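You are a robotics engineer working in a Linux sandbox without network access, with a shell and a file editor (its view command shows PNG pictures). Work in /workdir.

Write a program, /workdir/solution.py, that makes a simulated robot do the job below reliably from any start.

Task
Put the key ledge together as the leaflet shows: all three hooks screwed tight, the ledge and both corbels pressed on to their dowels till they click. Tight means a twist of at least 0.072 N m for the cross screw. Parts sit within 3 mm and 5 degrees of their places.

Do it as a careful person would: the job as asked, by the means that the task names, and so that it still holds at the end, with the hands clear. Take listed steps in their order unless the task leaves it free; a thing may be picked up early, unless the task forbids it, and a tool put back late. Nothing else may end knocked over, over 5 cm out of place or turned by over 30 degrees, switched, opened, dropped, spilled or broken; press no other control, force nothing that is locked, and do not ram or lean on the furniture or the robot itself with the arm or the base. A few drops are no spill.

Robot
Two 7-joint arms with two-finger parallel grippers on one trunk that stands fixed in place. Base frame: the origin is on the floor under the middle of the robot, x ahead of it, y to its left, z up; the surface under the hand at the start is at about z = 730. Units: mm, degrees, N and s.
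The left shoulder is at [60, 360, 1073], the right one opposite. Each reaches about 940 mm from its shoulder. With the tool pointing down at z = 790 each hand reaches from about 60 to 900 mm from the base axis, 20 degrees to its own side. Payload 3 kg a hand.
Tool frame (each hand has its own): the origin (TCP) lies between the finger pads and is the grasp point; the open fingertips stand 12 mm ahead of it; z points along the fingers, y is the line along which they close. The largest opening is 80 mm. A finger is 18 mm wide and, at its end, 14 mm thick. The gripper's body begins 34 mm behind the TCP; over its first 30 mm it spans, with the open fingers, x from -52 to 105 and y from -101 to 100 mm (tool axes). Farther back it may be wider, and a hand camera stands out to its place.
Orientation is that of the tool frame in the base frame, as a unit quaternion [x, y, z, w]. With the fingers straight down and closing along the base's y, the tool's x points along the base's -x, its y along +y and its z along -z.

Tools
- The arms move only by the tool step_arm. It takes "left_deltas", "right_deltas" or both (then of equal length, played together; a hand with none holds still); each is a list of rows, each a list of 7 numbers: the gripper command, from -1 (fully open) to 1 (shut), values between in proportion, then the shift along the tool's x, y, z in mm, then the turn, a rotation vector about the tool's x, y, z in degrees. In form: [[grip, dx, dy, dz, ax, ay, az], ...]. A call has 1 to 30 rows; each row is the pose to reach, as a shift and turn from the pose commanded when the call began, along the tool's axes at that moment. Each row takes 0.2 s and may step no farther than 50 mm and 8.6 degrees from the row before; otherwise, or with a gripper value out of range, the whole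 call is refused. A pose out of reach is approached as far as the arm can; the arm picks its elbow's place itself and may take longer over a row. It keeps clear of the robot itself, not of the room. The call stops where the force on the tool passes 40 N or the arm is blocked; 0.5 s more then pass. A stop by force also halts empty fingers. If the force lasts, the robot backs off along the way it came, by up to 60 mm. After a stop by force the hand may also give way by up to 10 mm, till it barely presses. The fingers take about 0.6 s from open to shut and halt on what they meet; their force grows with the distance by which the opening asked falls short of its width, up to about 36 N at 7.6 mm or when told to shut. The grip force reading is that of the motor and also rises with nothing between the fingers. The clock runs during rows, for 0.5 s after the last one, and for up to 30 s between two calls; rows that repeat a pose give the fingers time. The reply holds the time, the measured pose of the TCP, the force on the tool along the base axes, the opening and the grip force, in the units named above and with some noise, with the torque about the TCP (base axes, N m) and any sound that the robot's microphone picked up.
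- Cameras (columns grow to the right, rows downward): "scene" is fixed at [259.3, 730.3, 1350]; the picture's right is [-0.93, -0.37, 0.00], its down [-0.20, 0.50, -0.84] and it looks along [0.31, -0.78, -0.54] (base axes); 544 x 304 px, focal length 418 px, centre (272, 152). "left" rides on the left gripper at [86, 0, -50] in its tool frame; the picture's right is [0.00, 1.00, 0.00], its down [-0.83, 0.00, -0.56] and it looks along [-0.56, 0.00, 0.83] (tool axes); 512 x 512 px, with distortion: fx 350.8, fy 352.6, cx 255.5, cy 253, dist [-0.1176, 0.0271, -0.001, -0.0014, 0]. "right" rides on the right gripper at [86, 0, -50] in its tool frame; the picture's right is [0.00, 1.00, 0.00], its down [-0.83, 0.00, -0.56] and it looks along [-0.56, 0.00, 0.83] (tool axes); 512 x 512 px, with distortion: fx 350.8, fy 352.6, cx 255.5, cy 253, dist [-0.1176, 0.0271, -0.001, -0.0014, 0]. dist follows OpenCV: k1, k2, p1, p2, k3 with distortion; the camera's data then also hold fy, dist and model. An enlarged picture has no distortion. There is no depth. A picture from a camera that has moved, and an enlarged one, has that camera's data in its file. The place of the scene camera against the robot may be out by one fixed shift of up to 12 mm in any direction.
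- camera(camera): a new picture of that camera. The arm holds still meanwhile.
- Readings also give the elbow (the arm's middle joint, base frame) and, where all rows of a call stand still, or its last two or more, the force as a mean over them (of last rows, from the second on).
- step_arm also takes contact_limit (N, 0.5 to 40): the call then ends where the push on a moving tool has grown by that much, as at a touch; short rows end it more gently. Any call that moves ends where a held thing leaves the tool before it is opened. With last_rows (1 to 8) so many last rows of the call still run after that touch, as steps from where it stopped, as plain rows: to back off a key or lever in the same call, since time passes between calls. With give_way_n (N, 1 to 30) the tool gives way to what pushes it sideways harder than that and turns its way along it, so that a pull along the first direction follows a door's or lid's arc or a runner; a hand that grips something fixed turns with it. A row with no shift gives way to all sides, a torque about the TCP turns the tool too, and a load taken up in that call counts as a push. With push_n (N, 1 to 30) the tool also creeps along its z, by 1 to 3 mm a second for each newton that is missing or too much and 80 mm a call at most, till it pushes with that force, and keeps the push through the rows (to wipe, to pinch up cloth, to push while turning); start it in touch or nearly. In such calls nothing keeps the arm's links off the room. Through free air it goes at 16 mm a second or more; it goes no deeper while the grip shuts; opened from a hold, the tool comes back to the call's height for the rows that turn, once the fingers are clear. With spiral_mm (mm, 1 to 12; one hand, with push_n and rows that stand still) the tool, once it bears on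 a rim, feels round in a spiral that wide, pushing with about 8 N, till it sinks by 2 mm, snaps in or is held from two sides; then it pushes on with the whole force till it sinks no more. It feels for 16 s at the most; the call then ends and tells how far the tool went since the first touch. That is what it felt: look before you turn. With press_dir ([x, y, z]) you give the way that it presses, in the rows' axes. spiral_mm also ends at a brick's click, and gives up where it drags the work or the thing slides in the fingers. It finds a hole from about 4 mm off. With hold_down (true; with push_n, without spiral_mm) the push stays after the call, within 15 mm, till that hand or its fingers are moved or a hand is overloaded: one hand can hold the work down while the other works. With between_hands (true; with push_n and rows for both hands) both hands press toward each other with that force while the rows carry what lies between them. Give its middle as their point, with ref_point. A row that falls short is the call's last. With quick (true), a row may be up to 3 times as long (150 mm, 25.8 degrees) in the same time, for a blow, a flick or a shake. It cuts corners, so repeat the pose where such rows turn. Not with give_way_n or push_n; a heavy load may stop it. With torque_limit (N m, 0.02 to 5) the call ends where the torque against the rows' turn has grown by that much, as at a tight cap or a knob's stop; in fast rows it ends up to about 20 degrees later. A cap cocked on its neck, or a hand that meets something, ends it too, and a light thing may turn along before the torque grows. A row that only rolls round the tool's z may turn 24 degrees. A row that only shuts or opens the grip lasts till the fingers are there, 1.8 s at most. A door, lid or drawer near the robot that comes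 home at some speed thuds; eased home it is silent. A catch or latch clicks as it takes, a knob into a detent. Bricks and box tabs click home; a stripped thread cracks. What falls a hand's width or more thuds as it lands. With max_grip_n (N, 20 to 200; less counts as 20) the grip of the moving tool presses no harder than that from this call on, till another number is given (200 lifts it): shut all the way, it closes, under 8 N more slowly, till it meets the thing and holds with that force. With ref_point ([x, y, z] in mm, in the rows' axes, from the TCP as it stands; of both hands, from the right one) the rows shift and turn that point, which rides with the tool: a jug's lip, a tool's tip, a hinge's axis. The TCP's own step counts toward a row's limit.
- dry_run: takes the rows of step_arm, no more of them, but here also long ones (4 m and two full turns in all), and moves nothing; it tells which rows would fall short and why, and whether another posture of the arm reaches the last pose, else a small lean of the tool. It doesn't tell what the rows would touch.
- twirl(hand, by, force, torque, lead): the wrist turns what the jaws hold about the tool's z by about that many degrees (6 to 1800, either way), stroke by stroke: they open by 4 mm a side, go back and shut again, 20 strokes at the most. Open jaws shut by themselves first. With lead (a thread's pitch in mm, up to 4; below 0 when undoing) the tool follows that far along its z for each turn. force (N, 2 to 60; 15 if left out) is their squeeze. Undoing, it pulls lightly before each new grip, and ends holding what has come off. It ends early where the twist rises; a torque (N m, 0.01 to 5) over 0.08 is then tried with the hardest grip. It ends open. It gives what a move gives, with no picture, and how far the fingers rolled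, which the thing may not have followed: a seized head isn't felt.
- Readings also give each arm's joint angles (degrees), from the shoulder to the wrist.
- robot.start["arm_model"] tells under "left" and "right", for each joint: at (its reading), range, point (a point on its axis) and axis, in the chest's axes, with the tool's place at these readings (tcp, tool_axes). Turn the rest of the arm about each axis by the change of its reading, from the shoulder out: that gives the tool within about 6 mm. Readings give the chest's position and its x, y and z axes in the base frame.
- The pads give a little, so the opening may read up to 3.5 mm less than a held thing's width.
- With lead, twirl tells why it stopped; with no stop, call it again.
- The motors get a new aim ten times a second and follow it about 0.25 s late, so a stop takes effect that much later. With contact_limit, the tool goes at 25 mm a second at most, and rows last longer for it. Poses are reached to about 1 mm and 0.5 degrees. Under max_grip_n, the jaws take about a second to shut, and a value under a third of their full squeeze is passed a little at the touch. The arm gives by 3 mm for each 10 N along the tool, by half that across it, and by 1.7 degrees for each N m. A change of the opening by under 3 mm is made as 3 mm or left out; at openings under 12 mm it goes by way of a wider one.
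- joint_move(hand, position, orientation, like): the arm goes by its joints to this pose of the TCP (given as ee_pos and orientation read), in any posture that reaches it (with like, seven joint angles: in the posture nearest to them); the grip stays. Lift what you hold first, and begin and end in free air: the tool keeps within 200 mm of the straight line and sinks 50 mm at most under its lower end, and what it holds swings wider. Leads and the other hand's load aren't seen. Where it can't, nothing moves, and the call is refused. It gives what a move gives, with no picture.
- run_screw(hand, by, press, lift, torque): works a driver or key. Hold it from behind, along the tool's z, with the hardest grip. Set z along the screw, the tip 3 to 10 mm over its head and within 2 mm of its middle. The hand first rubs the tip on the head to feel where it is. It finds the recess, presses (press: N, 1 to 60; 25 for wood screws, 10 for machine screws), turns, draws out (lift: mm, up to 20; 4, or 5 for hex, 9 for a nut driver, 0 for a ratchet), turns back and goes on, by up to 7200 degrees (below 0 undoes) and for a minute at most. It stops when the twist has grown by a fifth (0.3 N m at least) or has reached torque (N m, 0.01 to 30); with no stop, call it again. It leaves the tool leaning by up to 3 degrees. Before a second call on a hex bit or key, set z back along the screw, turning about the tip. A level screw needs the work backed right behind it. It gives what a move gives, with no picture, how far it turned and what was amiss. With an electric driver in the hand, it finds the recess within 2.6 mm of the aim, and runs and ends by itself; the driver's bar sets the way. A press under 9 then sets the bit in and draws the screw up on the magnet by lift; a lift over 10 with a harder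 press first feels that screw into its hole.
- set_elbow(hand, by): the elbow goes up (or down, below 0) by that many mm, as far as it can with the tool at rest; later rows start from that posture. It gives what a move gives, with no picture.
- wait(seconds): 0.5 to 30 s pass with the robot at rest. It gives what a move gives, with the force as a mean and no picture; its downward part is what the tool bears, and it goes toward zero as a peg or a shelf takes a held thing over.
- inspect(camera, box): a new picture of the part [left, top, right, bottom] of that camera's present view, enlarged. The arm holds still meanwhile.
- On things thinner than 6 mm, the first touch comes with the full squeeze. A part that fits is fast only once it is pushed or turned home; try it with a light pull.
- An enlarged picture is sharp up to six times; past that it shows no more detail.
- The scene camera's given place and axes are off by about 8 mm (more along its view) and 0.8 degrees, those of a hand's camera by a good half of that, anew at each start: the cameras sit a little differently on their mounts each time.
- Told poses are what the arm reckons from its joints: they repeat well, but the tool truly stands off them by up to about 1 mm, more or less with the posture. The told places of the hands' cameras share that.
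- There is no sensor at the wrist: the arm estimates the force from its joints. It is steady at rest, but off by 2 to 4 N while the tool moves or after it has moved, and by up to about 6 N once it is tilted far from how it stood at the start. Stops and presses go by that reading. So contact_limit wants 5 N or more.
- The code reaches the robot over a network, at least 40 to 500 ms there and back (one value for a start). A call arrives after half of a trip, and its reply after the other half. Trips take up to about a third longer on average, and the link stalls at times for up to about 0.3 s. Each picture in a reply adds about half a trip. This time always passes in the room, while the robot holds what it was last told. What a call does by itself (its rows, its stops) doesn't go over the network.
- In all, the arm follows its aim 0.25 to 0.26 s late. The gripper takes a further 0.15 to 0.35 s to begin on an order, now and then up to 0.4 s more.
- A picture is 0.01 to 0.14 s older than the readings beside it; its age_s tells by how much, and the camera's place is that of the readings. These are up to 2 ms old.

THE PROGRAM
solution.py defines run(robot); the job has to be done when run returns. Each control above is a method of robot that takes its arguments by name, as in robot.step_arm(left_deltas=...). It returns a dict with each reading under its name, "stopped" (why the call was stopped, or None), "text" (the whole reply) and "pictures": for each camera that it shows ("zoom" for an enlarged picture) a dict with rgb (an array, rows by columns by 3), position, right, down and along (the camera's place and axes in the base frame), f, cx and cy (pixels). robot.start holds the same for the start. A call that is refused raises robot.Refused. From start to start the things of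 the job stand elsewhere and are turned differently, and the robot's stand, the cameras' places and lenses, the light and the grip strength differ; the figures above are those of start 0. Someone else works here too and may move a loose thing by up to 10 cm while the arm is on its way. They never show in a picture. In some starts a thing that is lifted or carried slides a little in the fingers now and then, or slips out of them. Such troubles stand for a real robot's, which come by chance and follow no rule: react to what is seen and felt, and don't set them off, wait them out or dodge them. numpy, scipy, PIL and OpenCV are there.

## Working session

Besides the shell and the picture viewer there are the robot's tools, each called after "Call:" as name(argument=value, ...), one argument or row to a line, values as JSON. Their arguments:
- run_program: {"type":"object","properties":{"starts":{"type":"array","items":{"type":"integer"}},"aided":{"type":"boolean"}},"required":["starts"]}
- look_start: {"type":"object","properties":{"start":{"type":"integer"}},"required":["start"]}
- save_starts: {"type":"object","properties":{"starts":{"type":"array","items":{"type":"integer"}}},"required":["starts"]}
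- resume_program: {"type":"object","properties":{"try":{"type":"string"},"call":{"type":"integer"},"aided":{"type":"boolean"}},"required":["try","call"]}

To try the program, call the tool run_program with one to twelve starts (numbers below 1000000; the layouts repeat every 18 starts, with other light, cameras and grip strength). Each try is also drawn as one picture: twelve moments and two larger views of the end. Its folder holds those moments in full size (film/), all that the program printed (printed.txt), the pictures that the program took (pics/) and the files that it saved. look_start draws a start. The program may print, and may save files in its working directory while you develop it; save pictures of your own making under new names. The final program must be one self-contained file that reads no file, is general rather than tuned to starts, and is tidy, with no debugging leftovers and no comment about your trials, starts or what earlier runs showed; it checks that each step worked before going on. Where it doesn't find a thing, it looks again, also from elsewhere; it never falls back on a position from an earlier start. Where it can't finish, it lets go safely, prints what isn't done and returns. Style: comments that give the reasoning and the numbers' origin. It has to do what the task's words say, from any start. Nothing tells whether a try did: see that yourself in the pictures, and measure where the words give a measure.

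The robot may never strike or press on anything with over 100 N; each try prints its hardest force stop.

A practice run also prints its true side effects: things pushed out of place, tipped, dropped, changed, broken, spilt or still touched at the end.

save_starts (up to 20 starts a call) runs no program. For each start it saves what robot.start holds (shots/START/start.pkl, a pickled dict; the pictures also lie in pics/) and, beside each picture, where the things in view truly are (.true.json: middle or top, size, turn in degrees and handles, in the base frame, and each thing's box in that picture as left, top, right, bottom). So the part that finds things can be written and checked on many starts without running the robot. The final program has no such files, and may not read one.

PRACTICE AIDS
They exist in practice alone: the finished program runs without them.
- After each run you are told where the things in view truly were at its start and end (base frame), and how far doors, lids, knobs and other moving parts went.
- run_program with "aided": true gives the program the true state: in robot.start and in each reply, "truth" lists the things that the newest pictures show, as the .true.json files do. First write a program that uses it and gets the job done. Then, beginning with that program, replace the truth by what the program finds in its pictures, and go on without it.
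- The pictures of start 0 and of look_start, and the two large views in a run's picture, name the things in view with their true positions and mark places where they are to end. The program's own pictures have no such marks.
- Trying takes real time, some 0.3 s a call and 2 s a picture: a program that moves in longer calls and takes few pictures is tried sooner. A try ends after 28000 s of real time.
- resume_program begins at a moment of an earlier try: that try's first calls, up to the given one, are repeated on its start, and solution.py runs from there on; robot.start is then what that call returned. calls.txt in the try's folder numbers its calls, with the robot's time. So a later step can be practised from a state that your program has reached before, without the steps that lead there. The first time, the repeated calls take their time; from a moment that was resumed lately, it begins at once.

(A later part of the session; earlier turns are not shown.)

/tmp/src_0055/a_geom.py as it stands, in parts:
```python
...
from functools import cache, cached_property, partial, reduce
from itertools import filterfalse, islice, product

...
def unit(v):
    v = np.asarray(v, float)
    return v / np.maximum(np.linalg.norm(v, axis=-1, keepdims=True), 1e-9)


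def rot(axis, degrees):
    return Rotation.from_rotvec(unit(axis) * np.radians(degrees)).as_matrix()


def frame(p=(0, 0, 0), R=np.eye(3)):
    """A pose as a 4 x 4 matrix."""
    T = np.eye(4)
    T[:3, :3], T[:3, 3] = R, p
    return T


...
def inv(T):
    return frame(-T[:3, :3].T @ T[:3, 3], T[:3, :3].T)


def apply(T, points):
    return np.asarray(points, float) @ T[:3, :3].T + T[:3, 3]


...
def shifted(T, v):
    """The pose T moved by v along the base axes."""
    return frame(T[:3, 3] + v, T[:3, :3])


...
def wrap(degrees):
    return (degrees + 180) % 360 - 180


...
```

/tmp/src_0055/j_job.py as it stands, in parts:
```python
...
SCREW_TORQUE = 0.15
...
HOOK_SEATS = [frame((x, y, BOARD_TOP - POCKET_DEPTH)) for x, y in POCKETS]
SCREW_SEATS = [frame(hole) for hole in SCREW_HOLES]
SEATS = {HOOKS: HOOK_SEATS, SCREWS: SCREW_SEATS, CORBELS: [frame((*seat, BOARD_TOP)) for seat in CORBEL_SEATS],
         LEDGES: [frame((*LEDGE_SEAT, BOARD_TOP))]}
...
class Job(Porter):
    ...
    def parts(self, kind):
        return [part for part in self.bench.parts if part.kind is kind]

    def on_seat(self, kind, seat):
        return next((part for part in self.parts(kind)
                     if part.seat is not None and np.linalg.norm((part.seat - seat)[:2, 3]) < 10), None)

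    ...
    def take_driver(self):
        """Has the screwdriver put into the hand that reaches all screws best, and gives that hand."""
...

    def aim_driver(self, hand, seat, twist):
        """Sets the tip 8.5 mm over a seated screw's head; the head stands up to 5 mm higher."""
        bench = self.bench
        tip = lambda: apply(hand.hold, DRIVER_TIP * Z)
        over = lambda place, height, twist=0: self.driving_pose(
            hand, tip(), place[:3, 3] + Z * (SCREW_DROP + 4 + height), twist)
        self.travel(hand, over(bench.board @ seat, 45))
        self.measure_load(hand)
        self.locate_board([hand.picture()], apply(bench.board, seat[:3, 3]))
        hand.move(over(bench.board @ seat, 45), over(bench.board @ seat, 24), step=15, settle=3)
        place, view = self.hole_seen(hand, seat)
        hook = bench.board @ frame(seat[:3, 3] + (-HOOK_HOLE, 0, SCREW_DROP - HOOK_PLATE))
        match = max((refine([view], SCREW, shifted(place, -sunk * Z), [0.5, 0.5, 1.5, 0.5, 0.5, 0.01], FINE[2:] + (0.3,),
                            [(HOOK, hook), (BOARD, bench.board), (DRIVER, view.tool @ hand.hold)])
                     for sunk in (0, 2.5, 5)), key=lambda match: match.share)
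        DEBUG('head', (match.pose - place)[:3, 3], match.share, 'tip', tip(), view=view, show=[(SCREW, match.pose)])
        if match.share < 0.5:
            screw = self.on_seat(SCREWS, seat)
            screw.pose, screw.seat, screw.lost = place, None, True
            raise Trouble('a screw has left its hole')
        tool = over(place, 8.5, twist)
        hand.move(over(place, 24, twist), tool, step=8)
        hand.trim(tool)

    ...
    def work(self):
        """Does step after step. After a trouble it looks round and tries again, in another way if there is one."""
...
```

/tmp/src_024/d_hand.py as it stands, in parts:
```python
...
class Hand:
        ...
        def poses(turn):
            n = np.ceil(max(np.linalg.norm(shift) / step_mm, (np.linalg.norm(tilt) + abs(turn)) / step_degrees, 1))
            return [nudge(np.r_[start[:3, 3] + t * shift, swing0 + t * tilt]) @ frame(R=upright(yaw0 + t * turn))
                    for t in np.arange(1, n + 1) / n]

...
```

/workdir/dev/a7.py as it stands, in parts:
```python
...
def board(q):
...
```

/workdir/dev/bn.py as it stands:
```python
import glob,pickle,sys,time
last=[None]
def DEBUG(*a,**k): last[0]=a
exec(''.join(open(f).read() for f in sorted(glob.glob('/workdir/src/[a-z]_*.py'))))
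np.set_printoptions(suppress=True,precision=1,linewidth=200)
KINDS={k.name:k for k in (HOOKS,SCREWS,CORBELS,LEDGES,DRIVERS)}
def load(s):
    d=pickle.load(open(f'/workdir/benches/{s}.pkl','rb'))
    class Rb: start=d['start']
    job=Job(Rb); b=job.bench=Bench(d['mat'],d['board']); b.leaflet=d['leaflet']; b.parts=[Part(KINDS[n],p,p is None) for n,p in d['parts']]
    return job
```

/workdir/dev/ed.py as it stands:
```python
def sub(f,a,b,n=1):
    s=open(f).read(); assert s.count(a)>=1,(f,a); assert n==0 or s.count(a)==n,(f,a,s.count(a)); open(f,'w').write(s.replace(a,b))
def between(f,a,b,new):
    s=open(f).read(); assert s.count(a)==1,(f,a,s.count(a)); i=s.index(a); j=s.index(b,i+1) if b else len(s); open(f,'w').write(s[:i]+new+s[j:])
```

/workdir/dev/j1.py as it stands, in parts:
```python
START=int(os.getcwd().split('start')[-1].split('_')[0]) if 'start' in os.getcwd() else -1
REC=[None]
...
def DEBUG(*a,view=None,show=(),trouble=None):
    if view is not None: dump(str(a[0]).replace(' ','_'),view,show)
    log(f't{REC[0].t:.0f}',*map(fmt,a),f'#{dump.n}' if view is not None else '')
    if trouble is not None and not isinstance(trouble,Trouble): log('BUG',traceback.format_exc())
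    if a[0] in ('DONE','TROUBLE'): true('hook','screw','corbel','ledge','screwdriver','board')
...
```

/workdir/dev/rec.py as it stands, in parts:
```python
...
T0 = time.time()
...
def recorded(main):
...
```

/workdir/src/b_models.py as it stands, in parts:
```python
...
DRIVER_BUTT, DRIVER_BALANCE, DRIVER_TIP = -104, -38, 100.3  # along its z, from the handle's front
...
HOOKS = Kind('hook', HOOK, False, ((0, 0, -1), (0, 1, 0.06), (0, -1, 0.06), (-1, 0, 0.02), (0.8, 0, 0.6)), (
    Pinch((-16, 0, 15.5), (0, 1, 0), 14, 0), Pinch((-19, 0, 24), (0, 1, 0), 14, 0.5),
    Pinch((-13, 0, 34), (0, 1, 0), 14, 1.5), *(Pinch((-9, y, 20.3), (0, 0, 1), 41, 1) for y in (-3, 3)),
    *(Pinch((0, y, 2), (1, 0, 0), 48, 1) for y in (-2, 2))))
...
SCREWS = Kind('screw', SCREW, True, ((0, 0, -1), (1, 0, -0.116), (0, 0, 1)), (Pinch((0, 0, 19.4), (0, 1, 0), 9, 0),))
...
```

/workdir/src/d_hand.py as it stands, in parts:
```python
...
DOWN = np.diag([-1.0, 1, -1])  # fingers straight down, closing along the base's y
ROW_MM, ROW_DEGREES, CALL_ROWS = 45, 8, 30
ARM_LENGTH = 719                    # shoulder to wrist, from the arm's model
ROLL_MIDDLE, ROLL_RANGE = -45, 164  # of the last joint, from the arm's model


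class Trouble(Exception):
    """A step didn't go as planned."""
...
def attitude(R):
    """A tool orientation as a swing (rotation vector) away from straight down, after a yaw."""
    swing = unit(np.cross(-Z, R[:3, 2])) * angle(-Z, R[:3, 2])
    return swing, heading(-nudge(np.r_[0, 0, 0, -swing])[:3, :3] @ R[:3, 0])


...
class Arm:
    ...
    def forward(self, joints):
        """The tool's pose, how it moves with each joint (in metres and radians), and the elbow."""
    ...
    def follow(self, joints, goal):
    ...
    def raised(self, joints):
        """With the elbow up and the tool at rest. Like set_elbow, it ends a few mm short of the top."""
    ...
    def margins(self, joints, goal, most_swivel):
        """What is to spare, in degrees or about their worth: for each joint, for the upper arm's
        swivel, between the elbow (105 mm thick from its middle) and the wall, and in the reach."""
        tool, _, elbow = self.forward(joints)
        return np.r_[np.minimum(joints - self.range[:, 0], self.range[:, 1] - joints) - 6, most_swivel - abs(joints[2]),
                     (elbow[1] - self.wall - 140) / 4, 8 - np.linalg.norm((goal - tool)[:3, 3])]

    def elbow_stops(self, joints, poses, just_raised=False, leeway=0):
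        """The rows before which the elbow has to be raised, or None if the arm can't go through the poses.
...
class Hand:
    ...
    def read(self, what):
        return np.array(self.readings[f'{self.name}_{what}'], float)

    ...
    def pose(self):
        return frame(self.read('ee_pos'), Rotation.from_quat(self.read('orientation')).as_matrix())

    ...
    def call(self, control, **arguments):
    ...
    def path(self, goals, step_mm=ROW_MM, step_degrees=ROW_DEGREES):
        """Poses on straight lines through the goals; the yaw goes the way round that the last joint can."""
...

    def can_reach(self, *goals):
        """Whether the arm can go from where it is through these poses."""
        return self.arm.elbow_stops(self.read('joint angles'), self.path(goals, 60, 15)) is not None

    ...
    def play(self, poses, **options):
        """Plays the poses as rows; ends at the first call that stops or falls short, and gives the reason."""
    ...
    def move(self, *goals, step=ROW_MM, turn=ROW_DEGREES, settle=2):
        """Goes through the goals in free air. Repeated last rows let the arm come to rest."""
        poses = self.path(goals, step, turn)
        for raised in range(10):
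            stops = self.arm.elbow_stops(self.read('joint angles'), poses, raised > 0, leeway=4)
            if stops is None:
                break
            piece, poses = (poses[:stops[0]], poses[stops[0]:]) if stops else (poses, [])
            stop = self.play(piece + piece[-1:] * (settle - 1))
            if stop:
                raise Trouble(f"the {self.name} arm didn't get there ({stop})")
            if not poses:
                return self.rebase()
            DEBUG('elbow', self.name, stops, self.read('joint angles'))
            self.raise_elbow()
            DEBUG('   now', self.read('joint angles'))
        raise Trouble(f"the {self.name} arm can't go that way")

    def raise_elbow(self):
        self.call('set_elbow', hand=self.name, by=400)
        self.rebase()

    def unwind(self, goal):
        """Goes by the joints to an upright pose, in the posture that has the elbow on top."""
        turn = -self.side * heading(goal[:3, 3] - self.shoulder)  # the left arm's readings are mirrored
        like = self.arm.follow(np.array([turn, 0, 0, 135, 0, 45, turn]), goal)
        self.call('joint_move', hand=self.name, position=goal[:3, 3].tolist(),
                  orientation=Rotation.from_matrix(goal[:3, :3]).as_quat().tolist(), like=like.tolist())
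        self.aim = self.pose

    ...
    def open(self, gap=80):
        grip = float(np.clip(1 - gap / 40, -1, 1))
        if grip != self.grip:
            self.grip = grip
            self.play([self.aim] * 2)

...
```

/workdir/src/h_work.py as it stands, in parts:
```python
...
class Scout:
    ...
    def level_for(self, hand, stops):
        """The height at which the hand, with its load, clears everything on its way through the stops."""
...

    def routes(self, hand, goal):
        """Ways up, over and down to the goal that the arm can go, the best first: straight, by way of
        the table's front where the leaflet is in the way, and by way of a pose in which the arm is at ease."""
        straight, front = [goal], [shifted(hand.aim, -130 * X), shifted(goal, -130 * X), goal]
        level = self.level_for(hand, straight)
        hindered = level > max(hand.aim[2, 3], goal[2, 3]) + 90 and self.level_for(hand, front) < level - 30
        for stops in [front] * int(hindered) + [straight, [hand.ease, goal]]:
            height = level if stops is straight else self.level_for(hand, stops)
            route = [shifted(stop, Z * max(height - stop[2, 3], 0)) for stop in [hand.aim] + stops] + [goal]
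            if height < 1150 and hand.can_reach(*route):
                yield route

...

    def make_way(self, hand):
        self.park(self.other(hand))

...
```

```bash
cd /workdir && cat > /tmp/u1.py <<'EOF'
exec(open('/workdir/dev/bn.py').read())
st,tape=pickle.load(open('runs/029_start39/tape.pkl','rb'))
for n,(name,kw,r) in list(enumerate(tape,1))[-12:]:
    print(n,name,{k:(v if 'deltas' not in k else len(v)) for k,v in kw.items()},r['time'],r['right_ee_pos'],r['right_joint angles'],r['stopped'])
EOF
python3 /tmp/u1.py
```

```text
446 step_arm {'right_deltas': 20, 'contact_limit': 5} 1401.8 [654.1, -223.8, 753.9] [17.0, 41.3, -4.1, 108.8, 6.3, 33.5, -171.1] stopped in row 14 (right hand): the force on the tool changed by as much as was asked; the commanded pose now lies on the row's line, as far along as the tool got
447 step_arm {'right_deltas': 2} 1403.4 [654.0, -223.8, 753.9] [17.0, 41.3, -4.1, 108.8, 6.3, 33.4, -171.1] None
448 step_arm {'right_deltas': 7} 1405.6 [653.3, -223.9, 814.0] [16.9, 33.6, -4.1, 111.1, 4.8, 38.7, -170.0] NoneTraceback (most recent call last):
  File "/tmp/u1.py", line 4, in <module>
    print(n,name,{k:(v if 'deltas' not in k else len(v)) for k,v in kw.items()},r['time'],r['right_ee_pos'],r['right_joint angles'],r['stopped'])
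                                                                                ~^^^^^^^^
KeyError: 'time'
```

```bash
cd /workdir && sed -i "s/    print(n,name/    if 'time' in r: print(n,name/" /tmp/u1.py && python3 /tmp/u1.py | cut -c1-420
cat > /tmp/u2.py <<'EOF'
exec(open('/workdir/dev/bn.py').read())
rows=pickle.load(open('/tmp/stints.pkl','rb'))
D=[]
for r in rows:
    st=r['stop'] or ''
    if 'twist' in st: continue
    bad=r['turned']<250
    drv=next((t for t in r['truth'] if t['name'].endswith('driver')),None) if r['truth'] else None
    sc=min((t for t in r['truth'] if t['name'].endswith('screw')),key=lambda t:np.linalg.norm(np.array(t['centre'][:2])-r['p0'][:2,3]),default=None) if r['truth'] else None
    D.append(dict(run=r['run'],bad=bad,turned=r['turned'],h=r['h']=='left',fz=r['f0'][2],fx=r['f0'][0],fy=r['f0'][1],fh=np.hypot(*r['f0'][:2]),tz=r['t0'][2],ff=r['ff'],gap=r['gap'],j7=r['j0'][6],j3=abs(r['j0'][2]),j5=abs(r['j0'][4]),yaw=wrap(attitude(r['p0'])[1]),x=r['p0'][0,3],y=r['p0'][1,3],z=r['p0'][2,3],
       sz=sc['centre'][2] if sc else np.nan,rel=(sc['yaw']-attitude(r['p0'])[1])%90 if sc else np.nan,off=np.linalg.norm(np.array(sc['centre'][:2])-r['p0'][:2,3]) if sc else np.nan))
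print(len(D),np.mean([d['bad'] for d in D]))
for k in D[0]:
    if k in('run','bad','turned'): continue
    v=np.array([d[k] for d in D],float); b=np.array([d['bad'] for d in D]); t=np.array([d['turned'] for d in D]); ok=~np.isnan(v); v,b,t=v[ok],b[ok],t[ok]
    o=np.argsort(v,kind='stable'); print(k,' | '.join(f'{v[c].min():.1f}..{v[c].max():.1f}: {b[c].mean():.2f}' for c in np.array_split(o,6)))
from collections import defaultdict
by=defaultdict(list)
for d in D: by[d['run']].append(d)
for k,v in by.items(): print(k,f"ff{np.mean([d['ff'] for d in v]):.0f}",'L' if v[0]['h'] else 'R',' '.join(f"{d['turned']:.0f}" for d in v))
EOF
python3 /tmp/u2.py
```

```text
446 step_arm {'right_deltas': 20, 'contact_limit': 5} 1401.8 [654.1, -223.8, 753.9] [17.0, 41.3, -4.1, 108.8, 6.3, 33.5, -171.1] stopped in row 14 (right hand): the force on the tool changed by as much as was asked; the commanded pose now lies on the row's line, as far along as the tool got
447 step_arm {'right_deltas': 2} 1403.4 [654.0, -223.8, 753.9] [17.0, 41.3, -4.1, 108.8, 6.3, 33.4, -171.1] None
448 step_arm {'right_deltas': 7} 1405.6 [653.3, -223.9, 814.0] [16.9, 33.6, -4.1, 111.1, 4.8, 38.7, -170.0] None
450 step_arm {'right_deltas': 7} 1409.8 [626.8, -230.8, 979.6] [16.1, 13.0, -3.5, 115.0, 1.8, 55.1, -168.0] None
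451 joint_move {'hand': 'right', 'position': [540.0, -250.0, 950.0], 'orientation': [0.0, 1.0, 0.0, 0.0], 'like': [12.930308151492884, 0.7891838365938053, 0.005136485673363142, 137.31437018419697, -0.001653230043799391, 41.9074734665315, 12.925345254970793]} 1415.1 [539.9, -249.9, 949.7] [23.9, 0.8, -10.9, 137.4, -0.2, 41.8, 13.1] None
452 step_arm {'left_deltas': 2} 1416.7 [540.1, -250.0, 950.0] [23.8, 0.8, -10.9, 137.3, -0.1, 41.9, 13.0] None
453 step_arm {'right_deltas': 2} 1418.3 [540.1, -250.0, 950.0] [23.8, 0.8, -10.9, 137.3, -0.1, 41.9, 13.0] None
454 step_arm {'left_deltas': 2} 1420.0 [540.1, -250.0, 950.0] [23.8, 0.8, -10.9, 137.3, -0.1, 41.9, 13.0] None
455 step_arm {'right_deltas': 2} 1421.4 [540.1, -250.0, 950.0] [23.8, 0.8, -10.9, 137.3, -0.1, 41.9, 13.0] None
456 step_arm {'right_deltas': 2} 1423.0 [540.1, -250.0, 950.0] [23.8, 0.8, -10.9, 137.3, -0.1, 41.9, 13.0] None
457 step_arm {'right_deltas': 2} 1424.5 [540.1, -250.0, 950.0] [23.8, 0.8, -10.9, 137.3, -0.1, 41.9, 13.0] None
242 0.26859504132231404
h 0.0..0.0: 0.10 | 0.0..1.0: 0.17 | 1.0..1.0: 0.60 | 1.0..1.0: 0.03 | 1.0..1.0: 0.12 | 1.0..1.0: 0.60
fz -5.5..-1.8: 0.12 | -1.8..-1.1: 0.17 | -1.1..-0.6: 0.30 | -0.6..-0.1: 0.25 | -0.1..0.4: 0.38 | 0.4..2.5: 0.40
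fx -3.4..-0.9: 0.32 | -0.9..-0.5: 0.34 | -0.5..-0.1: 0.23 | 0.0..0.4: 0.23 | 0.4..0.9: 0.30 | 0.9..3.1: 0.20
fy -2.1..-0.8: 0.24 | -0.8..-0.3: 0.24 | -0.3..0.1: 0.28 | 0.1..0.5: 0.35 | 0.5..1.0: 0.25 | 1.0..3.1: 0.25
fh 0.1..0.6: 0.27 | 0.6..0.9: 0.20 | 0.9..1.1: 0.38 | 1.1..1.4: 0.30 | 1.4..1.8: 0.33 | 1.8..3.7: 0.15
tz -0.3..-0.1: 0.24 | -0.1..-0.0: 0.20 | -0.0..0.0: 0.23 | 0.0..0.1: 0.28 | 0.1..0.1: 0.42 | 0.1..0.4: 0.25
ff 24.2..31.2: 0.22 | 31.2..34.2: 0.17 | 34.2..36.6: 0.33 | 36.6..38.2: 0.40 | 38.2..41.3: 0.40 | 41.4..44.8: 0.10
gap 31.4..31.6: 0.07 | 31.6..31.7: 0.29 | 31.7..31.9: 0.55 | 32.0..32.6: 0.23 | 32.6..33.0: 0.35 | 33.0..33.9: 0.12
j7 -118.9..-76.6: 0.22 | -76.5..-64.4: 0.12 | -64.2..-54.0: 0.23 | -54.0..-46.7: 0.35 | -46.6..-35.5: 0.42 | -35.5..-3.0: 0.28
j3 0.0..3.5: 0.17 | 3.6..7.9: 0.22 | 7.9..11.5: 0.30 | 11.6..15.5: 0.30 | 15.7..21.3: 0.42 | 22.1..108.9: 0.20
j5 0.2..2.1: 0.17 | 2.3..4.2: 0.15 | 4.2..6.5: 0.35 | 6.5..9.7: 0.28 | 9.7..14.3: 0.53 | 14.3..62.4: 0.15
yaw -90.4..-90.0: 0.20 | -90.0..-89.8: 0.34 | -89.8..-68.1: 0.42 | -68.1..-46.0: 0.28 | -46.0..90.2: 0.15 | 90.2..134.1: 0.23
x 627.0..632.7: 0.12 | 632.7..633.5: 0.05 | 633.6..634.4: 0.23 | 634.4..635.9: 0.57 | 635.9..683.1: 0.20 | 683.1..736.0: 0.45
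y -234.0..-135.0: 0.22 | -134.8..-84.1: 0.24 | -82.9..-37.4: 0.33 | -37.3..13.1: 0.12 | 13.1..61.0: 0.40 | 62.0..163.7: 0.30
z 938.7..941.4: 0.61 | 941.4..941.8: 0.32 | 941.8..942.1: 0.38 | 942.2..942.5: 0.07 | 942.6..943.0: 0.12 | 943.1..954.8: 0.10
sz 751.0..754.0: 0.61 | 754.0..754.0: 0.12 | 754.0..754.0: 0.20 | 754.0..756.0: 0.33 | 756.0..756.0: 0.12 | 756.0..756.0: 0.23
rel 0.0..18.0: 0.24 | 18.1..29.6: 0.17 | 29.8..40.7: 0.47 | 41.0..54.8: 0.42 | 54.9..71.3: 0.12 | 72.0..89.8: 0.17
off 0.3..1.2: 0.24 | 1.2..1.9: 0.17 | 1.9..2.4: 0.35 | 2.4..3.3: 0.23 | 3.4..4.8: 0.30 | 4.8..29.9: 0.33
024_start18 ff38 L 769 949 899 869 749 909
024_start23 ff43 L 612 888 472 868 749 699
024_start26 ff33 L 889 868 868
024_start28 ff30 R 719 757 516 898 353 928 798
024_start30 ff44 R 505 258 919 948 918 919 818 918
024_start31 ff37 L 748 938 41 41 41 41 41 41 0 40 41 41 41 41 41 41 948 71 41 41 40 41 40
024_start34 ff34 L 787 868 483 869 0 668 678
024_start35 ff36 L 21 81 114 909 858 818 939 909 859
026_start19 ff36 L 809 908 918 908 889 798
026_start20 ff34 L 776 878 869 918 898 919
026_start22 ff38 L 483 898 899 918 838 908
026_start23 ff43 L 242 938 383 582 484 484 828 828
026_start24 ff30 R 473 998 946 453 949 998
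026_start25 ff28 R 989 998 81 30 91 734 948 908 111
026_start26 ff33 L 808 593 928 919 948 919
026_start29 ff38 R 483 988 928 918 908 503
026_start32 ff44 L 453 859 473 879 898 789 798
026_start33 ff37 L 473 908 928 908 918 908
029_start39 ff38 L 61 917 473 878 898 929 889
029_start40 ff36 L 596 898 221 59 483 888 949 918
029_start42 ff31 R 473 939 958 354 919 373 101
029_start43 ff34 R 938 999 978 999 898 383
029_start44 ff44 L 574 824 632 854 919 542 0 572 532
029_start45 ff30 R 838 999 483 999 221 968 665
029_start46 ff34 R 939 998 899 453 898 483
029_start48 ff41 R 627 999 0 969 221 51 0 0 788 987
029_start49 ff39 L 828 889 0 846 969 383 809 483
029_start50 ff38 L 1019 0 111 838 0 0 0 211 41 51 0 0 41 0 0 41 0 41 51
029_start52 ff31 L 534 51 483 353 502 0 889 798 0 0 626
029_start53 ff34 L 756 101 0 928 132 778 919 789 888
```

```bash
cd /workdir && cat > /tmp/u3.py <<'EOF'
exec(open('/workdir/dev/bn.py').read())
st,tape=pickle.load(open('runs/029_start39/tape.pkl','rb'))
class Rb: start=st
job=Job(Rb); b0=load(3).bench; job.bench=b0; print(b0.mat[:3,3])
job.right.readings.update(tape[-1][2]); h=job.right; h.aim=h.pose; h.arm.wall=b0.mat[1,3]-600
for n in (448,451):
  job.right.readings.update(tape[n-1][2]); h.aim=h.pose
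  goal=frame((450, max(-440, b0.mat[1, 3] - 430), 1000), DOWN)
  q=h.read('joint angles'); print(q,h.arm.forward(q)[2],h.arm.margins(q,h.pose,50), 'raised',h.arm.raised(q),h.arm.forward(h.arm.raised(q))[2])
  print(job.level_for(h,[goal]),next(job.routes(h,goal),None))
  for p in h.path([shifted(h.aim,(1000-h.aim[2,3])*Z),goal],60,15):
    q=h.arm.follow(q,p); print('  ',p[:3,3],q,h.arm.forward(q)[2],h.arm.margins(q,p,50)[7:],h.arm.forward(h.arm.raised(q))[2])
EOF
python3 /tmp/u3.py
```

```text
[695.4  66.6 737.6]
[  16.9   33.6   -4.1  111.1    4.8   38.7 -170. ] [ 294.4 -295.1 1290.5] [141.1  59.4 153.9  56.9 153.2  65.7  33.   45.9  24.6   7.3] raised [  16.9   33.6   -4.1  111.1    4.8   38.7 -170. ] [ 294.4 -295.1 1290.5]
826.0320191293968 None
   [ 653.3 -223.9  860.5] [  17.3   28.3   -4.6  111.6    4.1   43.5 -169.5] [ 274.  -300.7 1312.1] [45.4 23.2  8. ] [ 274.  -300.7 1312.1]
   [ 653.3 -223.9  907. ] [  17.5   23.6   -5.   111.1    3.5   48.7 -169.1] [ 254.4 -306.3 1329.6] [45.  21.8  8. ] [ 254.4 -306.3 1329.6]
   [ 653.3 -223.9  953.5] [  17.7   19.5   -5.3  109.7    3.    54.2 -168.7] [ 236.4 -311.8 1343.3] [44.7 20.4  8. ] [ 236.4 -311.8 1343.3]
   [ 653.3 -223.9 1000. ] [  17.9   16.1   -5.5  107.3    2.5   60.  -168.3] [ 220.9 -316.6 1353.6] [44.5 19.2  8. ] [ 220.9 -316.6 1353.6]
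   [ 653.3 -223.9 1000. ] [  17.9   16.1   -5.5  107.2    2.5   60.  -168.3] [ 220.9 -316.6 1353.6] [44.5 19.2  8. ] [ 220.9 -316.6 1353.6]
   [ 637.7 -234.6 1000. ] [  19.    13.2   -7.3  111.6    2.6   58.4 -155.3] [ 206.5 -320.8 1362. ] [42.7 18.2  8. ] [ 206.5 -320.8 1362. ]
   [ 622.  -245.4 1000. ] [  20.    10.2   -8.9  115.8    2.4   56.9 -142.1] [ 192.2 -325.7 1369.4] [41.1 16.9  8. ] [ 192.2 -325.7 1369.4]
   [ 606.4 -256.1 1000. ] [  20.7    7.3  -10.3  119.8    2.1   55.5 -128.8] [ 177.9 -331.3 1376. ] [39.7 15.5  8. ] [ 177.9 -331.3 1376. ]
   [ 590.7 -266.8 1000. ] [  21.2    4.4  -11.5  123.7    1.5   54.3 -115.4] [ 163.5 -337.6 1381.7] [38.5 14.   8. ] [ 163.5 -337.6 1381.7]
   [ 575.1 -277.6 1000. ] [  21.4    1.5  -12.4  127.4    0.7   53.2 -101.9] [ 148.9 -344.3 1386.7] [37.6 12.3  8. ] [ 148.9 -344.3 1386.7]
   [ 559.5 -288.3 1000. ] [ 21.2  -1.4 -13.  131.   -0.2  52.2 -88.4] [ 134.1 -351.3 1390.8] [37.  10.5  8. ] [ 134.1 -351.3 1390.8]
   [ 543.8 -299.  1000. ] [ 20.5  -4.4 -13.2 134.4  -1.1  51.3 -74.9] [ 118.9 -358.3 1394.1] [36.8  8.8  8. ] [ 118.9 -358.3 1394.1]
   [ 528.2 -309.8 1000. ] [ 19.4  -7.3 -13.2 137.8  -2.   50.6 -61.4] [ 103.3 -364.8 1396.5] [36.8  7.1  8. ] [ 103.3 -364.8 1396.5]
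   [ 512.6 -320.5 1000. ] [ 17.9 -10.2 -12.8 141.   -2.9  50.  -48.1] [  87.2 -370.6 1398.1] [37.2  5.7  8. ] [  87.2 -370.6 1398.1]
   [ 496.9 -331.2 1000. ] [ 16.  -13.2 -12.1 144.2  -3.6  49.6 -34.9] [  70.6 -375.1 1398.9] [37.9  4.6  8. ] [  70.6 -375.1 1398.9]
   [ 481.3 -341.9 1000. ] [ 13.7 -16.2 -11.2 147.2  -4.1  49.3 -22. ] [  53.6 -378.2 1398.9] [38.8  3.8  8. ] [  53.6 -378.2 1398.9]
   [ 465.6 -352.7 1000. ] [ 11.  -19.2 -10.  150.1  -4.3  49.1  -9.4] [  36.  -379.4 1398. ] [40.   3.5  8. ] [  36.  -379.4 1398. ]
   [ 450.  -363.4 1000. ] [  8.1 -22.2  -8.7 153.   -4.3  49.1   2.8] [  18.2 -378.7 1396.3] [41.3  3.7  8. ] [  18.2 -378.7 1396.3]
   [ 450.  -363.4 1000. ] [  8.1 -22.2  -8.7 153.   -4.3  49.1   2.8] [  18.2 -378.7 1396.3] [41.3  3.7  8. ] [  18.2 -378.7 1396.3]
[ 23.9   0.8 -10.9 137.4  -0.2  41.8  13.1] [ 144.2 -339.9 1387.7] [134.1  92.2 147.1  30.6 157.8  68.8  99.9  39.1  13.4   7.7] raised [ 23.9   0.8 -10.9 137.4  -0.2  41.8  13.1] [ 144.2 -339.9 1387.7]
824.7885163853357 None
   [ 539.9 -249.9 1000. ] [ 24.   -4.3 -10.9 134.8  -1.4  49.4  14. ] [ 118.4 -351.2 1394. ] [39.1 10.5  8. ] [ 118.4 -351.2 1394. ]
   [ 539.9 -249.9 1000. ] [ 24.   -4.3 -10.9 134.8  -1.4  49.4  14. ] [ 118.4 -351.2 1394. ] [39.1 10.5  8. ] [ 118.4 -351.2 1394. ]
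   [ 509.9 -287.7 1000. ] [ 22.  -10.5 -12.8 141.6  -3.3  48.7  11.7] [  86.5 -369.1 1398.2] [37.2  6.1  8. ] [  86.5 -369.1 1398.2]
   [ 480.  -325.6 1000. ] [ 19.6 -16.7 -14.8 147.6  -5.7  48.7   9.1] [  53.1 -385.  1398.4] [35.2  2.1  8. ] [  53.1 -385.  1398.4]
   [ 450.  -363.4 1000. ] [ 16.4 -22.9 -17.2 152.9  -8.7  49.5   6.2] [  18.4 -397.9 1394.6] [32.8 -1.1  8. ] [  18.4 -397.9 1394.6]
   [ 450.  -363.4 1000. ] [ 16.4 -22.9 -17.2 152.9  -8.7  49.5   6.2] [  18.4 -397.9 1394.6] [32.8 -1.1  8. ] [  18.4 -397.9 1394.6]
```

```bash
cd /workdir && cat > /tmp/e8.py <<'EOF'
exec(open('dev/ed.py').read())
f='src/h_work.py'
between(f,"    def routes(self","    def make_way(",'''    def routes(self, hand, goal, leeway=0):
        """Ways up, over and down to the goal that the arm can go, the best first: straight, by way of
        the table's front where the leaflet is in the way, and by way of a pose in which the arm is at ease."""
        straight, front = [goal], [shifted(hand.aim, -130 * X), shifted(goal, -130 * X), goal]
        level = self.level_for(hand, straight)
        hindered = level > max(hand.aim[2, 3], goal[2, 3]) + 90 and self.level_for(hand, front) < level - 30
        for stops in [front] * int(hindered) + [straight, [hand.ease, goal]]:
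            height = level if stops is straight else self.level_for(hand, stops)
            route = [shifted(stop, Z * max(height - stop[2, 3], 0)) for stop in [hand.aim] + stops] + [goal]
            if height < 1150 and hand.can_reach(*route, leeway=leeway):
                yield route

    def unwind(self, hand):
        """Takes an arm out of a tight posture. By its joints it goes a wide way, so the hand
        first rises, by more for a load that hangs down, and draws in as a stretched arm must."""
        DEBUG('UNWIND', hand.name, hand.read('joint angles'), hand.aim[:3, 3])
        hang = hand.aim[2, 3] - apply(hand.aim @ hand.hold, hand.load.shape.corners)[:, 2].min() if hand.load else 0
        ease = shifted(hand.ease, min(hang, 120) * Z)
        way = (ease - hand.aim)[:3, 3]
        hand.play(hand.path([shifted(hand.aim, Z * max(way[2], 0) + 40 * unit(way))], 30))
        if hand.pose[2, 3] > ease[2, 3] - 40:
            hand.go_by_joints(ease)

    def travel(self, hand, goal):
        """Brings the hand to a pose above the work; if need be with less to spare, or from another posture."""
        find = lambda: next(chain(self.routes(hand, goal), self.routes(hand, goal, LEEWAY - 1)), None)
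        route = find()
        if route is None and np.linalg.norm((hand.aim - hand.ease)[:2, 3]) > 5:
            self.unwind(hand)
            route = find()
        if route is None:
            raise Trouble(f'the {hand.name} hand has no free way')
        hand.move(*route, step=30 if hand.load else ROW_MM, settle=3)

    def park(self, hand):
        """On the hand's own side, out of the other's way and clear of the wall; a little nearer if the arm can't get there."""
        y = max(hand.side * 440, self.bench.mat[1, 3] - 430)
        places = [frame((450, y - hand.side * nearer, 1000), DOWN) for nearer in (0, 30, 60)]
        if all(np.linalg.norm((hand.aim - place)[:3, 3]) > 25 for place in places):
            self.travel(hand, next((place for place in places if next(self.routes(hand, place), None)), places[-1]))

''')
f='src/d_hand.py'
sub(f,"    def unwind(self, goal):","    def go_by_joints(self, goal):")
sub(f,'''    def can_reach(self, *goals):
        """Whether the arm can go from where it is through these poses."""
        return self.arm.elbow_stops(self.read('joint angles'), self.path(goals, 60, 15)) is not None''','''    def can_reach(self, *goals, leeway=0):
        """Whether the arm can go from where it is through these poses."""
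        return self.arm.elbow_stops(self.read('joint angles'), self.path(goals, 60, 15), leeway=leeway) is not None''')
sub(f,"raised > 0, leeway=4)","raised > 0, LEEWAY)")
sub(f,"ROLL_MIDDLE, ROLL_RANGE = -45, 164  # of the last joint, from the arm's model\n","ROLL_MIDDLE, ROLL_RANGE = -45, 164  # of the last joint, from the arm's model\nLEEWAY = 4                          # of the 6 degrees that a plan keeps from each limit, a move may use up so many\n")
sub('src/a_geom.py',"from itertools import filterfalse","from itertools import chain, filterfalse")
f='src/j_job.py'
sub(f,'''    def aim_driver(self, hand, seat, twist):''','''    def aim_driver(self, hand, seat, twist, offset=0 * Z):''')
sub(f,"tool = over(place, 8.5, twist)","tool = shifted(over(place, 8.5, twist), offset)")
EOF
python3 /tmp/e8.py; sed -i 's/  print(job.level_for.*/  print([next(job.routes(h,shifted(goal,k*Y),l),None) is not None for k in (0,30,60) for l in (0,3)]); continue/' /tmp/u3.py; python3 /tmp/u3.py
cat > dev/x6.py <<'EOF'
LIMIT,CPU_LIMIT=1200,900
class Lab(Job):
    plan=None
    def next_part(self,kind,turn):
        loose=sorted((p for p in self.parts(kind) if p.seat is None and not p.lost),key=lambda p:(p.pose[2,2]<0.8,abs(p.pose[1,3]-self.bench.mat[1,3])))
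        if not loose: raise Trouble('none')
        return loose[turn%len(loose)],SEATS[kind][1]
    def to_do(self):
        if self.bench is None or not self.bench.parts: return super().to_do()
        if self.plan is None:
            rng=np.random.default_rng(START); combos=list(product((10,16),(0,2.2),(0,1.3)))
            self.plan=[(*combos[i],rng.uniform(-15,55),rng.uniform(0,360)) for i in list(rng.permutation(8))+list(rng.permutation(8))]
        if not self.on_seat(HOOKS,HOOK_SEATS[1]): return [('hook',self.mount_hook)]
        if not self.on_seat(SCREWS,SCREW_SEATS[1]): return [('screw',self.insert_screw)]
        return [('stint',self.stint)] if self.plan and time.time()-T0<1040 else []
    def stint(self,turn):
        press,up,off,twist,way=self.plan.pop()
        hand=self.take_driver(); self.make_way(hand)
        self.aim_driver(hand,SCREW_SEATS[1],twist,up*Z+rot(Z,way)@X*off)
        t=REC[0].t; z=hand.pose[2,3]; fz=hand.read('force')[2]
        reply=hand.call('run_screw',hand=hand.name,by=100,press=press,lift=4,torque=SCREW_TORQUE); hand.aim=hand.pose
        tip=apply(inv(self.bench.board@SCREW_SEATS[1])@hand.pose@hand.hold,DRIVER_TIP*Z)
        DEBUG('STINT',press,up,off,round(twist),round(way),round(z,1),fz,round(REC[0].t-t),reply['text'].split('turned: ')[1].split()[0],tip,reply['stopped'])
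        hand.move(shifted(hand.aim,30*Z),step=6); hand.raise_elbow()
        if 'twist has' in reply['text']: self.plan=[]
def main(robot):
    REC[0]=robot; job=Lab(robot); job.work()
run=recorded(main)
EOF
dev/mk.sh dev/j1.py dev/x6.py; timeout 200 dev/fk.sh "0"; grep -c STINT /tmp/fake_start0/log.txt; grep STINT /tmp/fake_start0/log.txt | head -3
```

```text
[695.4  66.6 737.6]
[  16.9   33.6   -4.1  111.1    4.8   38.7 -170. ] [ 294.4 -295.1 1290.5] [141.1  59.4 153.9  56.9 153.2  65.7  33.   45.9  24.6   7.3] raised [  16.9   33.6   -4.1  111.1    4.8   38.7 -170. ] [ 294.4 -295.1 1290.5]
[False, False, False, False, False, False]
[ 23.9   0.8 -10.9 137.4  -0.2  41.8  13.1] [ 144.2 -339.9 1387.7] [134.1  92.2 147.1  30.6 157.8  68.8  99.9  39.1  13.4   7.7] raised [ 23.9   0.8 -10.9 137.4  -0.2  41.8  13.1] [ 144.2 -339.9 1387.7]
[False, True, False, True, True, True]
   19 end; robot time 387.3 cpu 20
0 FAKE END [('l', [120.0, 0.0, 0.0]), ('s', [-11.0, 0.0, 151.0]), ('h', [-167.0, 129.0, 0.0]), ('h', [-141.0, 254.0, 0.0]), ('h', [-24.0, 0.0, 16.0]), ('s', [-51.0, 287.0, 0.0]), ('s', [-10.0, -0.0, 2.0]), ('s', [-151.0, -128.0, 0.0]), ('c', [56.0, 265.0, 0.0]), ('c', [98.0, 326.0, 0.0])]
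2
   19 t311 STINT 10 2.20 1.30 25 116 944.90 0.00 60 800 [-1.05  2.03 15.6 ] None 
   19 t384 STINT 10 0 0 50 129 942.90 0.00 60 800 [-0.5   0.87 13.41] the twist has grown 
```

```bash
cd /workdir && cat > /tmp/u4.py <<'EOF'
exec(open('/tmp/u3.py').read().split('for n in')[0])
job.right.readings.update(tape[447][2]); h.aim=h.pose; q=h.read('joint angles')
goal=frame((450, -303, 1000), DOWN); print(attitude(h.aim))
for p in h.path([shifted(h.aim,12*Z),goal,goal],60,15):
    q=h.arm.follow(q,p); print('  ',p[:3,3],round(attitude(p)[1]),q,h.arm.margins(q,p,50))
print(h.can_reach(shifted(h.aim,12*Z),goal),h.can_reach(shifted(h.aim,12*Z),goal,goal),h.can_reach(shifted(h.aim,12*Z),h.ease,goal))
EOF
python3 /tmp/u4.py
```

```text
[695.4  66.6 737.6]
(array([-0.1,  3.3,  0. ]), np.float64(179.5416362084918))
   [ 653.3 -223.9  826. ] 180 [  17.    32.2   -4.3  111.3    4.6   40.  -169.9] [141.   60.8 153.7  56.7 153.4  67.   33.1  45.7  24.2   7.9]
   [ 653.3 -223.9  826. ] 180 [  17.    32.2   -4.3  111.3    4.6   40.  -169.9] [141.   60.8 153.7  56.7 153.4  67.   33.1  45.7  24.2   8. ]
   [ 637.7 -230.   839.4] 166 [  19.7   28.5   -7.2  115.5    6.4   39.4 -157.5] [138.3  64.5 150.8  52.5 151.6  66.4  45.5  42.8  24.6   8. ]
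   [ 622.  -236.1  852.8] 152 [  22.5   24.8  -10.1  119.6    7.6   39.  -144.8] [135.5  68.2 147.9  48.4 150.4  66.   58.2  39.9  24.7   8. ]
   [ 606.4 -242.2  866.2] 138 [  25.3   21.2  -13.1  123.4    8.3   38.8 -131.8] [132.7  71.8 144.9  44.6 149.7  65.8  71.2  36.9  24.3   8. ]
   [ 590.7 -248.2  879.5] 124 [  28.1   17.5  -16.1  127.1    8.4   38.7 -118.4] [129.9  75.5 141.9  40.9 149.6  65.7  84.6  33.9  23.3   8. ]
   [ 575.1 -254.3  892.9] 110 [  30.8   13.6  -19.   130.6    7.6   38.8 -104.4] [127.2  79.4 139.   37.4 150.4  65.8  98.6  31.   21.7   8. ]
   [ 559.5 -260.4  906.3] 97 [ 33.1   9.6 -21.7 133.9   6.1  39.1 -89.8] [124.9  83.4 136.3  34.1 151.9  66.1 113.2  28.3  19.4   8. ]
   [ 543.8 -266.5  919.7] 83 [ 34.9   5.3 -23.9 137.1   3.8  39.6 -74.7] [123.1  87.7 134.1  30.9 154.2  66.6 128.3  26.1  16.4   8. ]
   [ 528.2 -272.6  933.1] 69 [ 35.9   0.9 -25.3 140.1   0.9  40.4 -59.1] [122.1  92.1 132.7  27.9 157.1  67.4 143.9  24.7  12.8   8. ]
   [ 512.6 -278.7  946.5] 55 [ 35.7  -3.8 -25.7 142.9  -2.3  41.6 -43.4] [122.3  89.2 132.3  25.1 155.7  68.6 156.4  24.3   8.8   8. ]
   [ 496.9 -284.7  959.8] 41 [ 34.6  -8.5 -25.1 145.5  -5.1  43.1 -27.9] [123.4  84.5 132.9  22.5 152.9  70.1 140.9  24.9   5.    8. ]
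   [ 481.3 -290.8  973.2] 28 [ 32.6 -13.2 -23.6 147.9  -7.3  45.  -12.8] [125.4  79.8 134.4  20.1 150.7  72.  125.8  26.4   1.6   8. ]
   [ 465.6 -296.9  986.6] 14 [ 30.  -17.8 -21.4 150.1  -8.7  47.1   1.6] [128.   75.2 136.6  17.9 149.3  74.1 111.4  28.6  -1.1   8. ]
   [ 450. -303. 1000.] 0 [ 27.  -22.3 -18.9 152.1  -9.3  49.4  15.5] [131.   70.7 139.1  15.9 148.7  76.4  97.5  31.1  -3.1   8. ]
   [ 450. -303. 1000.] 0 [ 27.  -22.3 -18.9 152.1  -9.3  49.4  15.5] [131.   70.7 139.1  15.9 148.7  76.4  97.5  31.1  -3.1   8. ]
   [ 450. -303. 1000.] 0 [ 27.  -22.3 -18.9 152.1  -9.3  49.4  15.5] [131.   70.7 139.1  15.9 148.7  76.4  97.5  31.1  -3.1   8. ]
   [ 450. -303. 1000.] 0 [ 27.  -22.3 -18.9 152.1  -9.3  49.4  15.5] [131.   70.7 139.1  15.9 148.7  76.4  97.5  31.1  -3.1   8. ]
False False False
```

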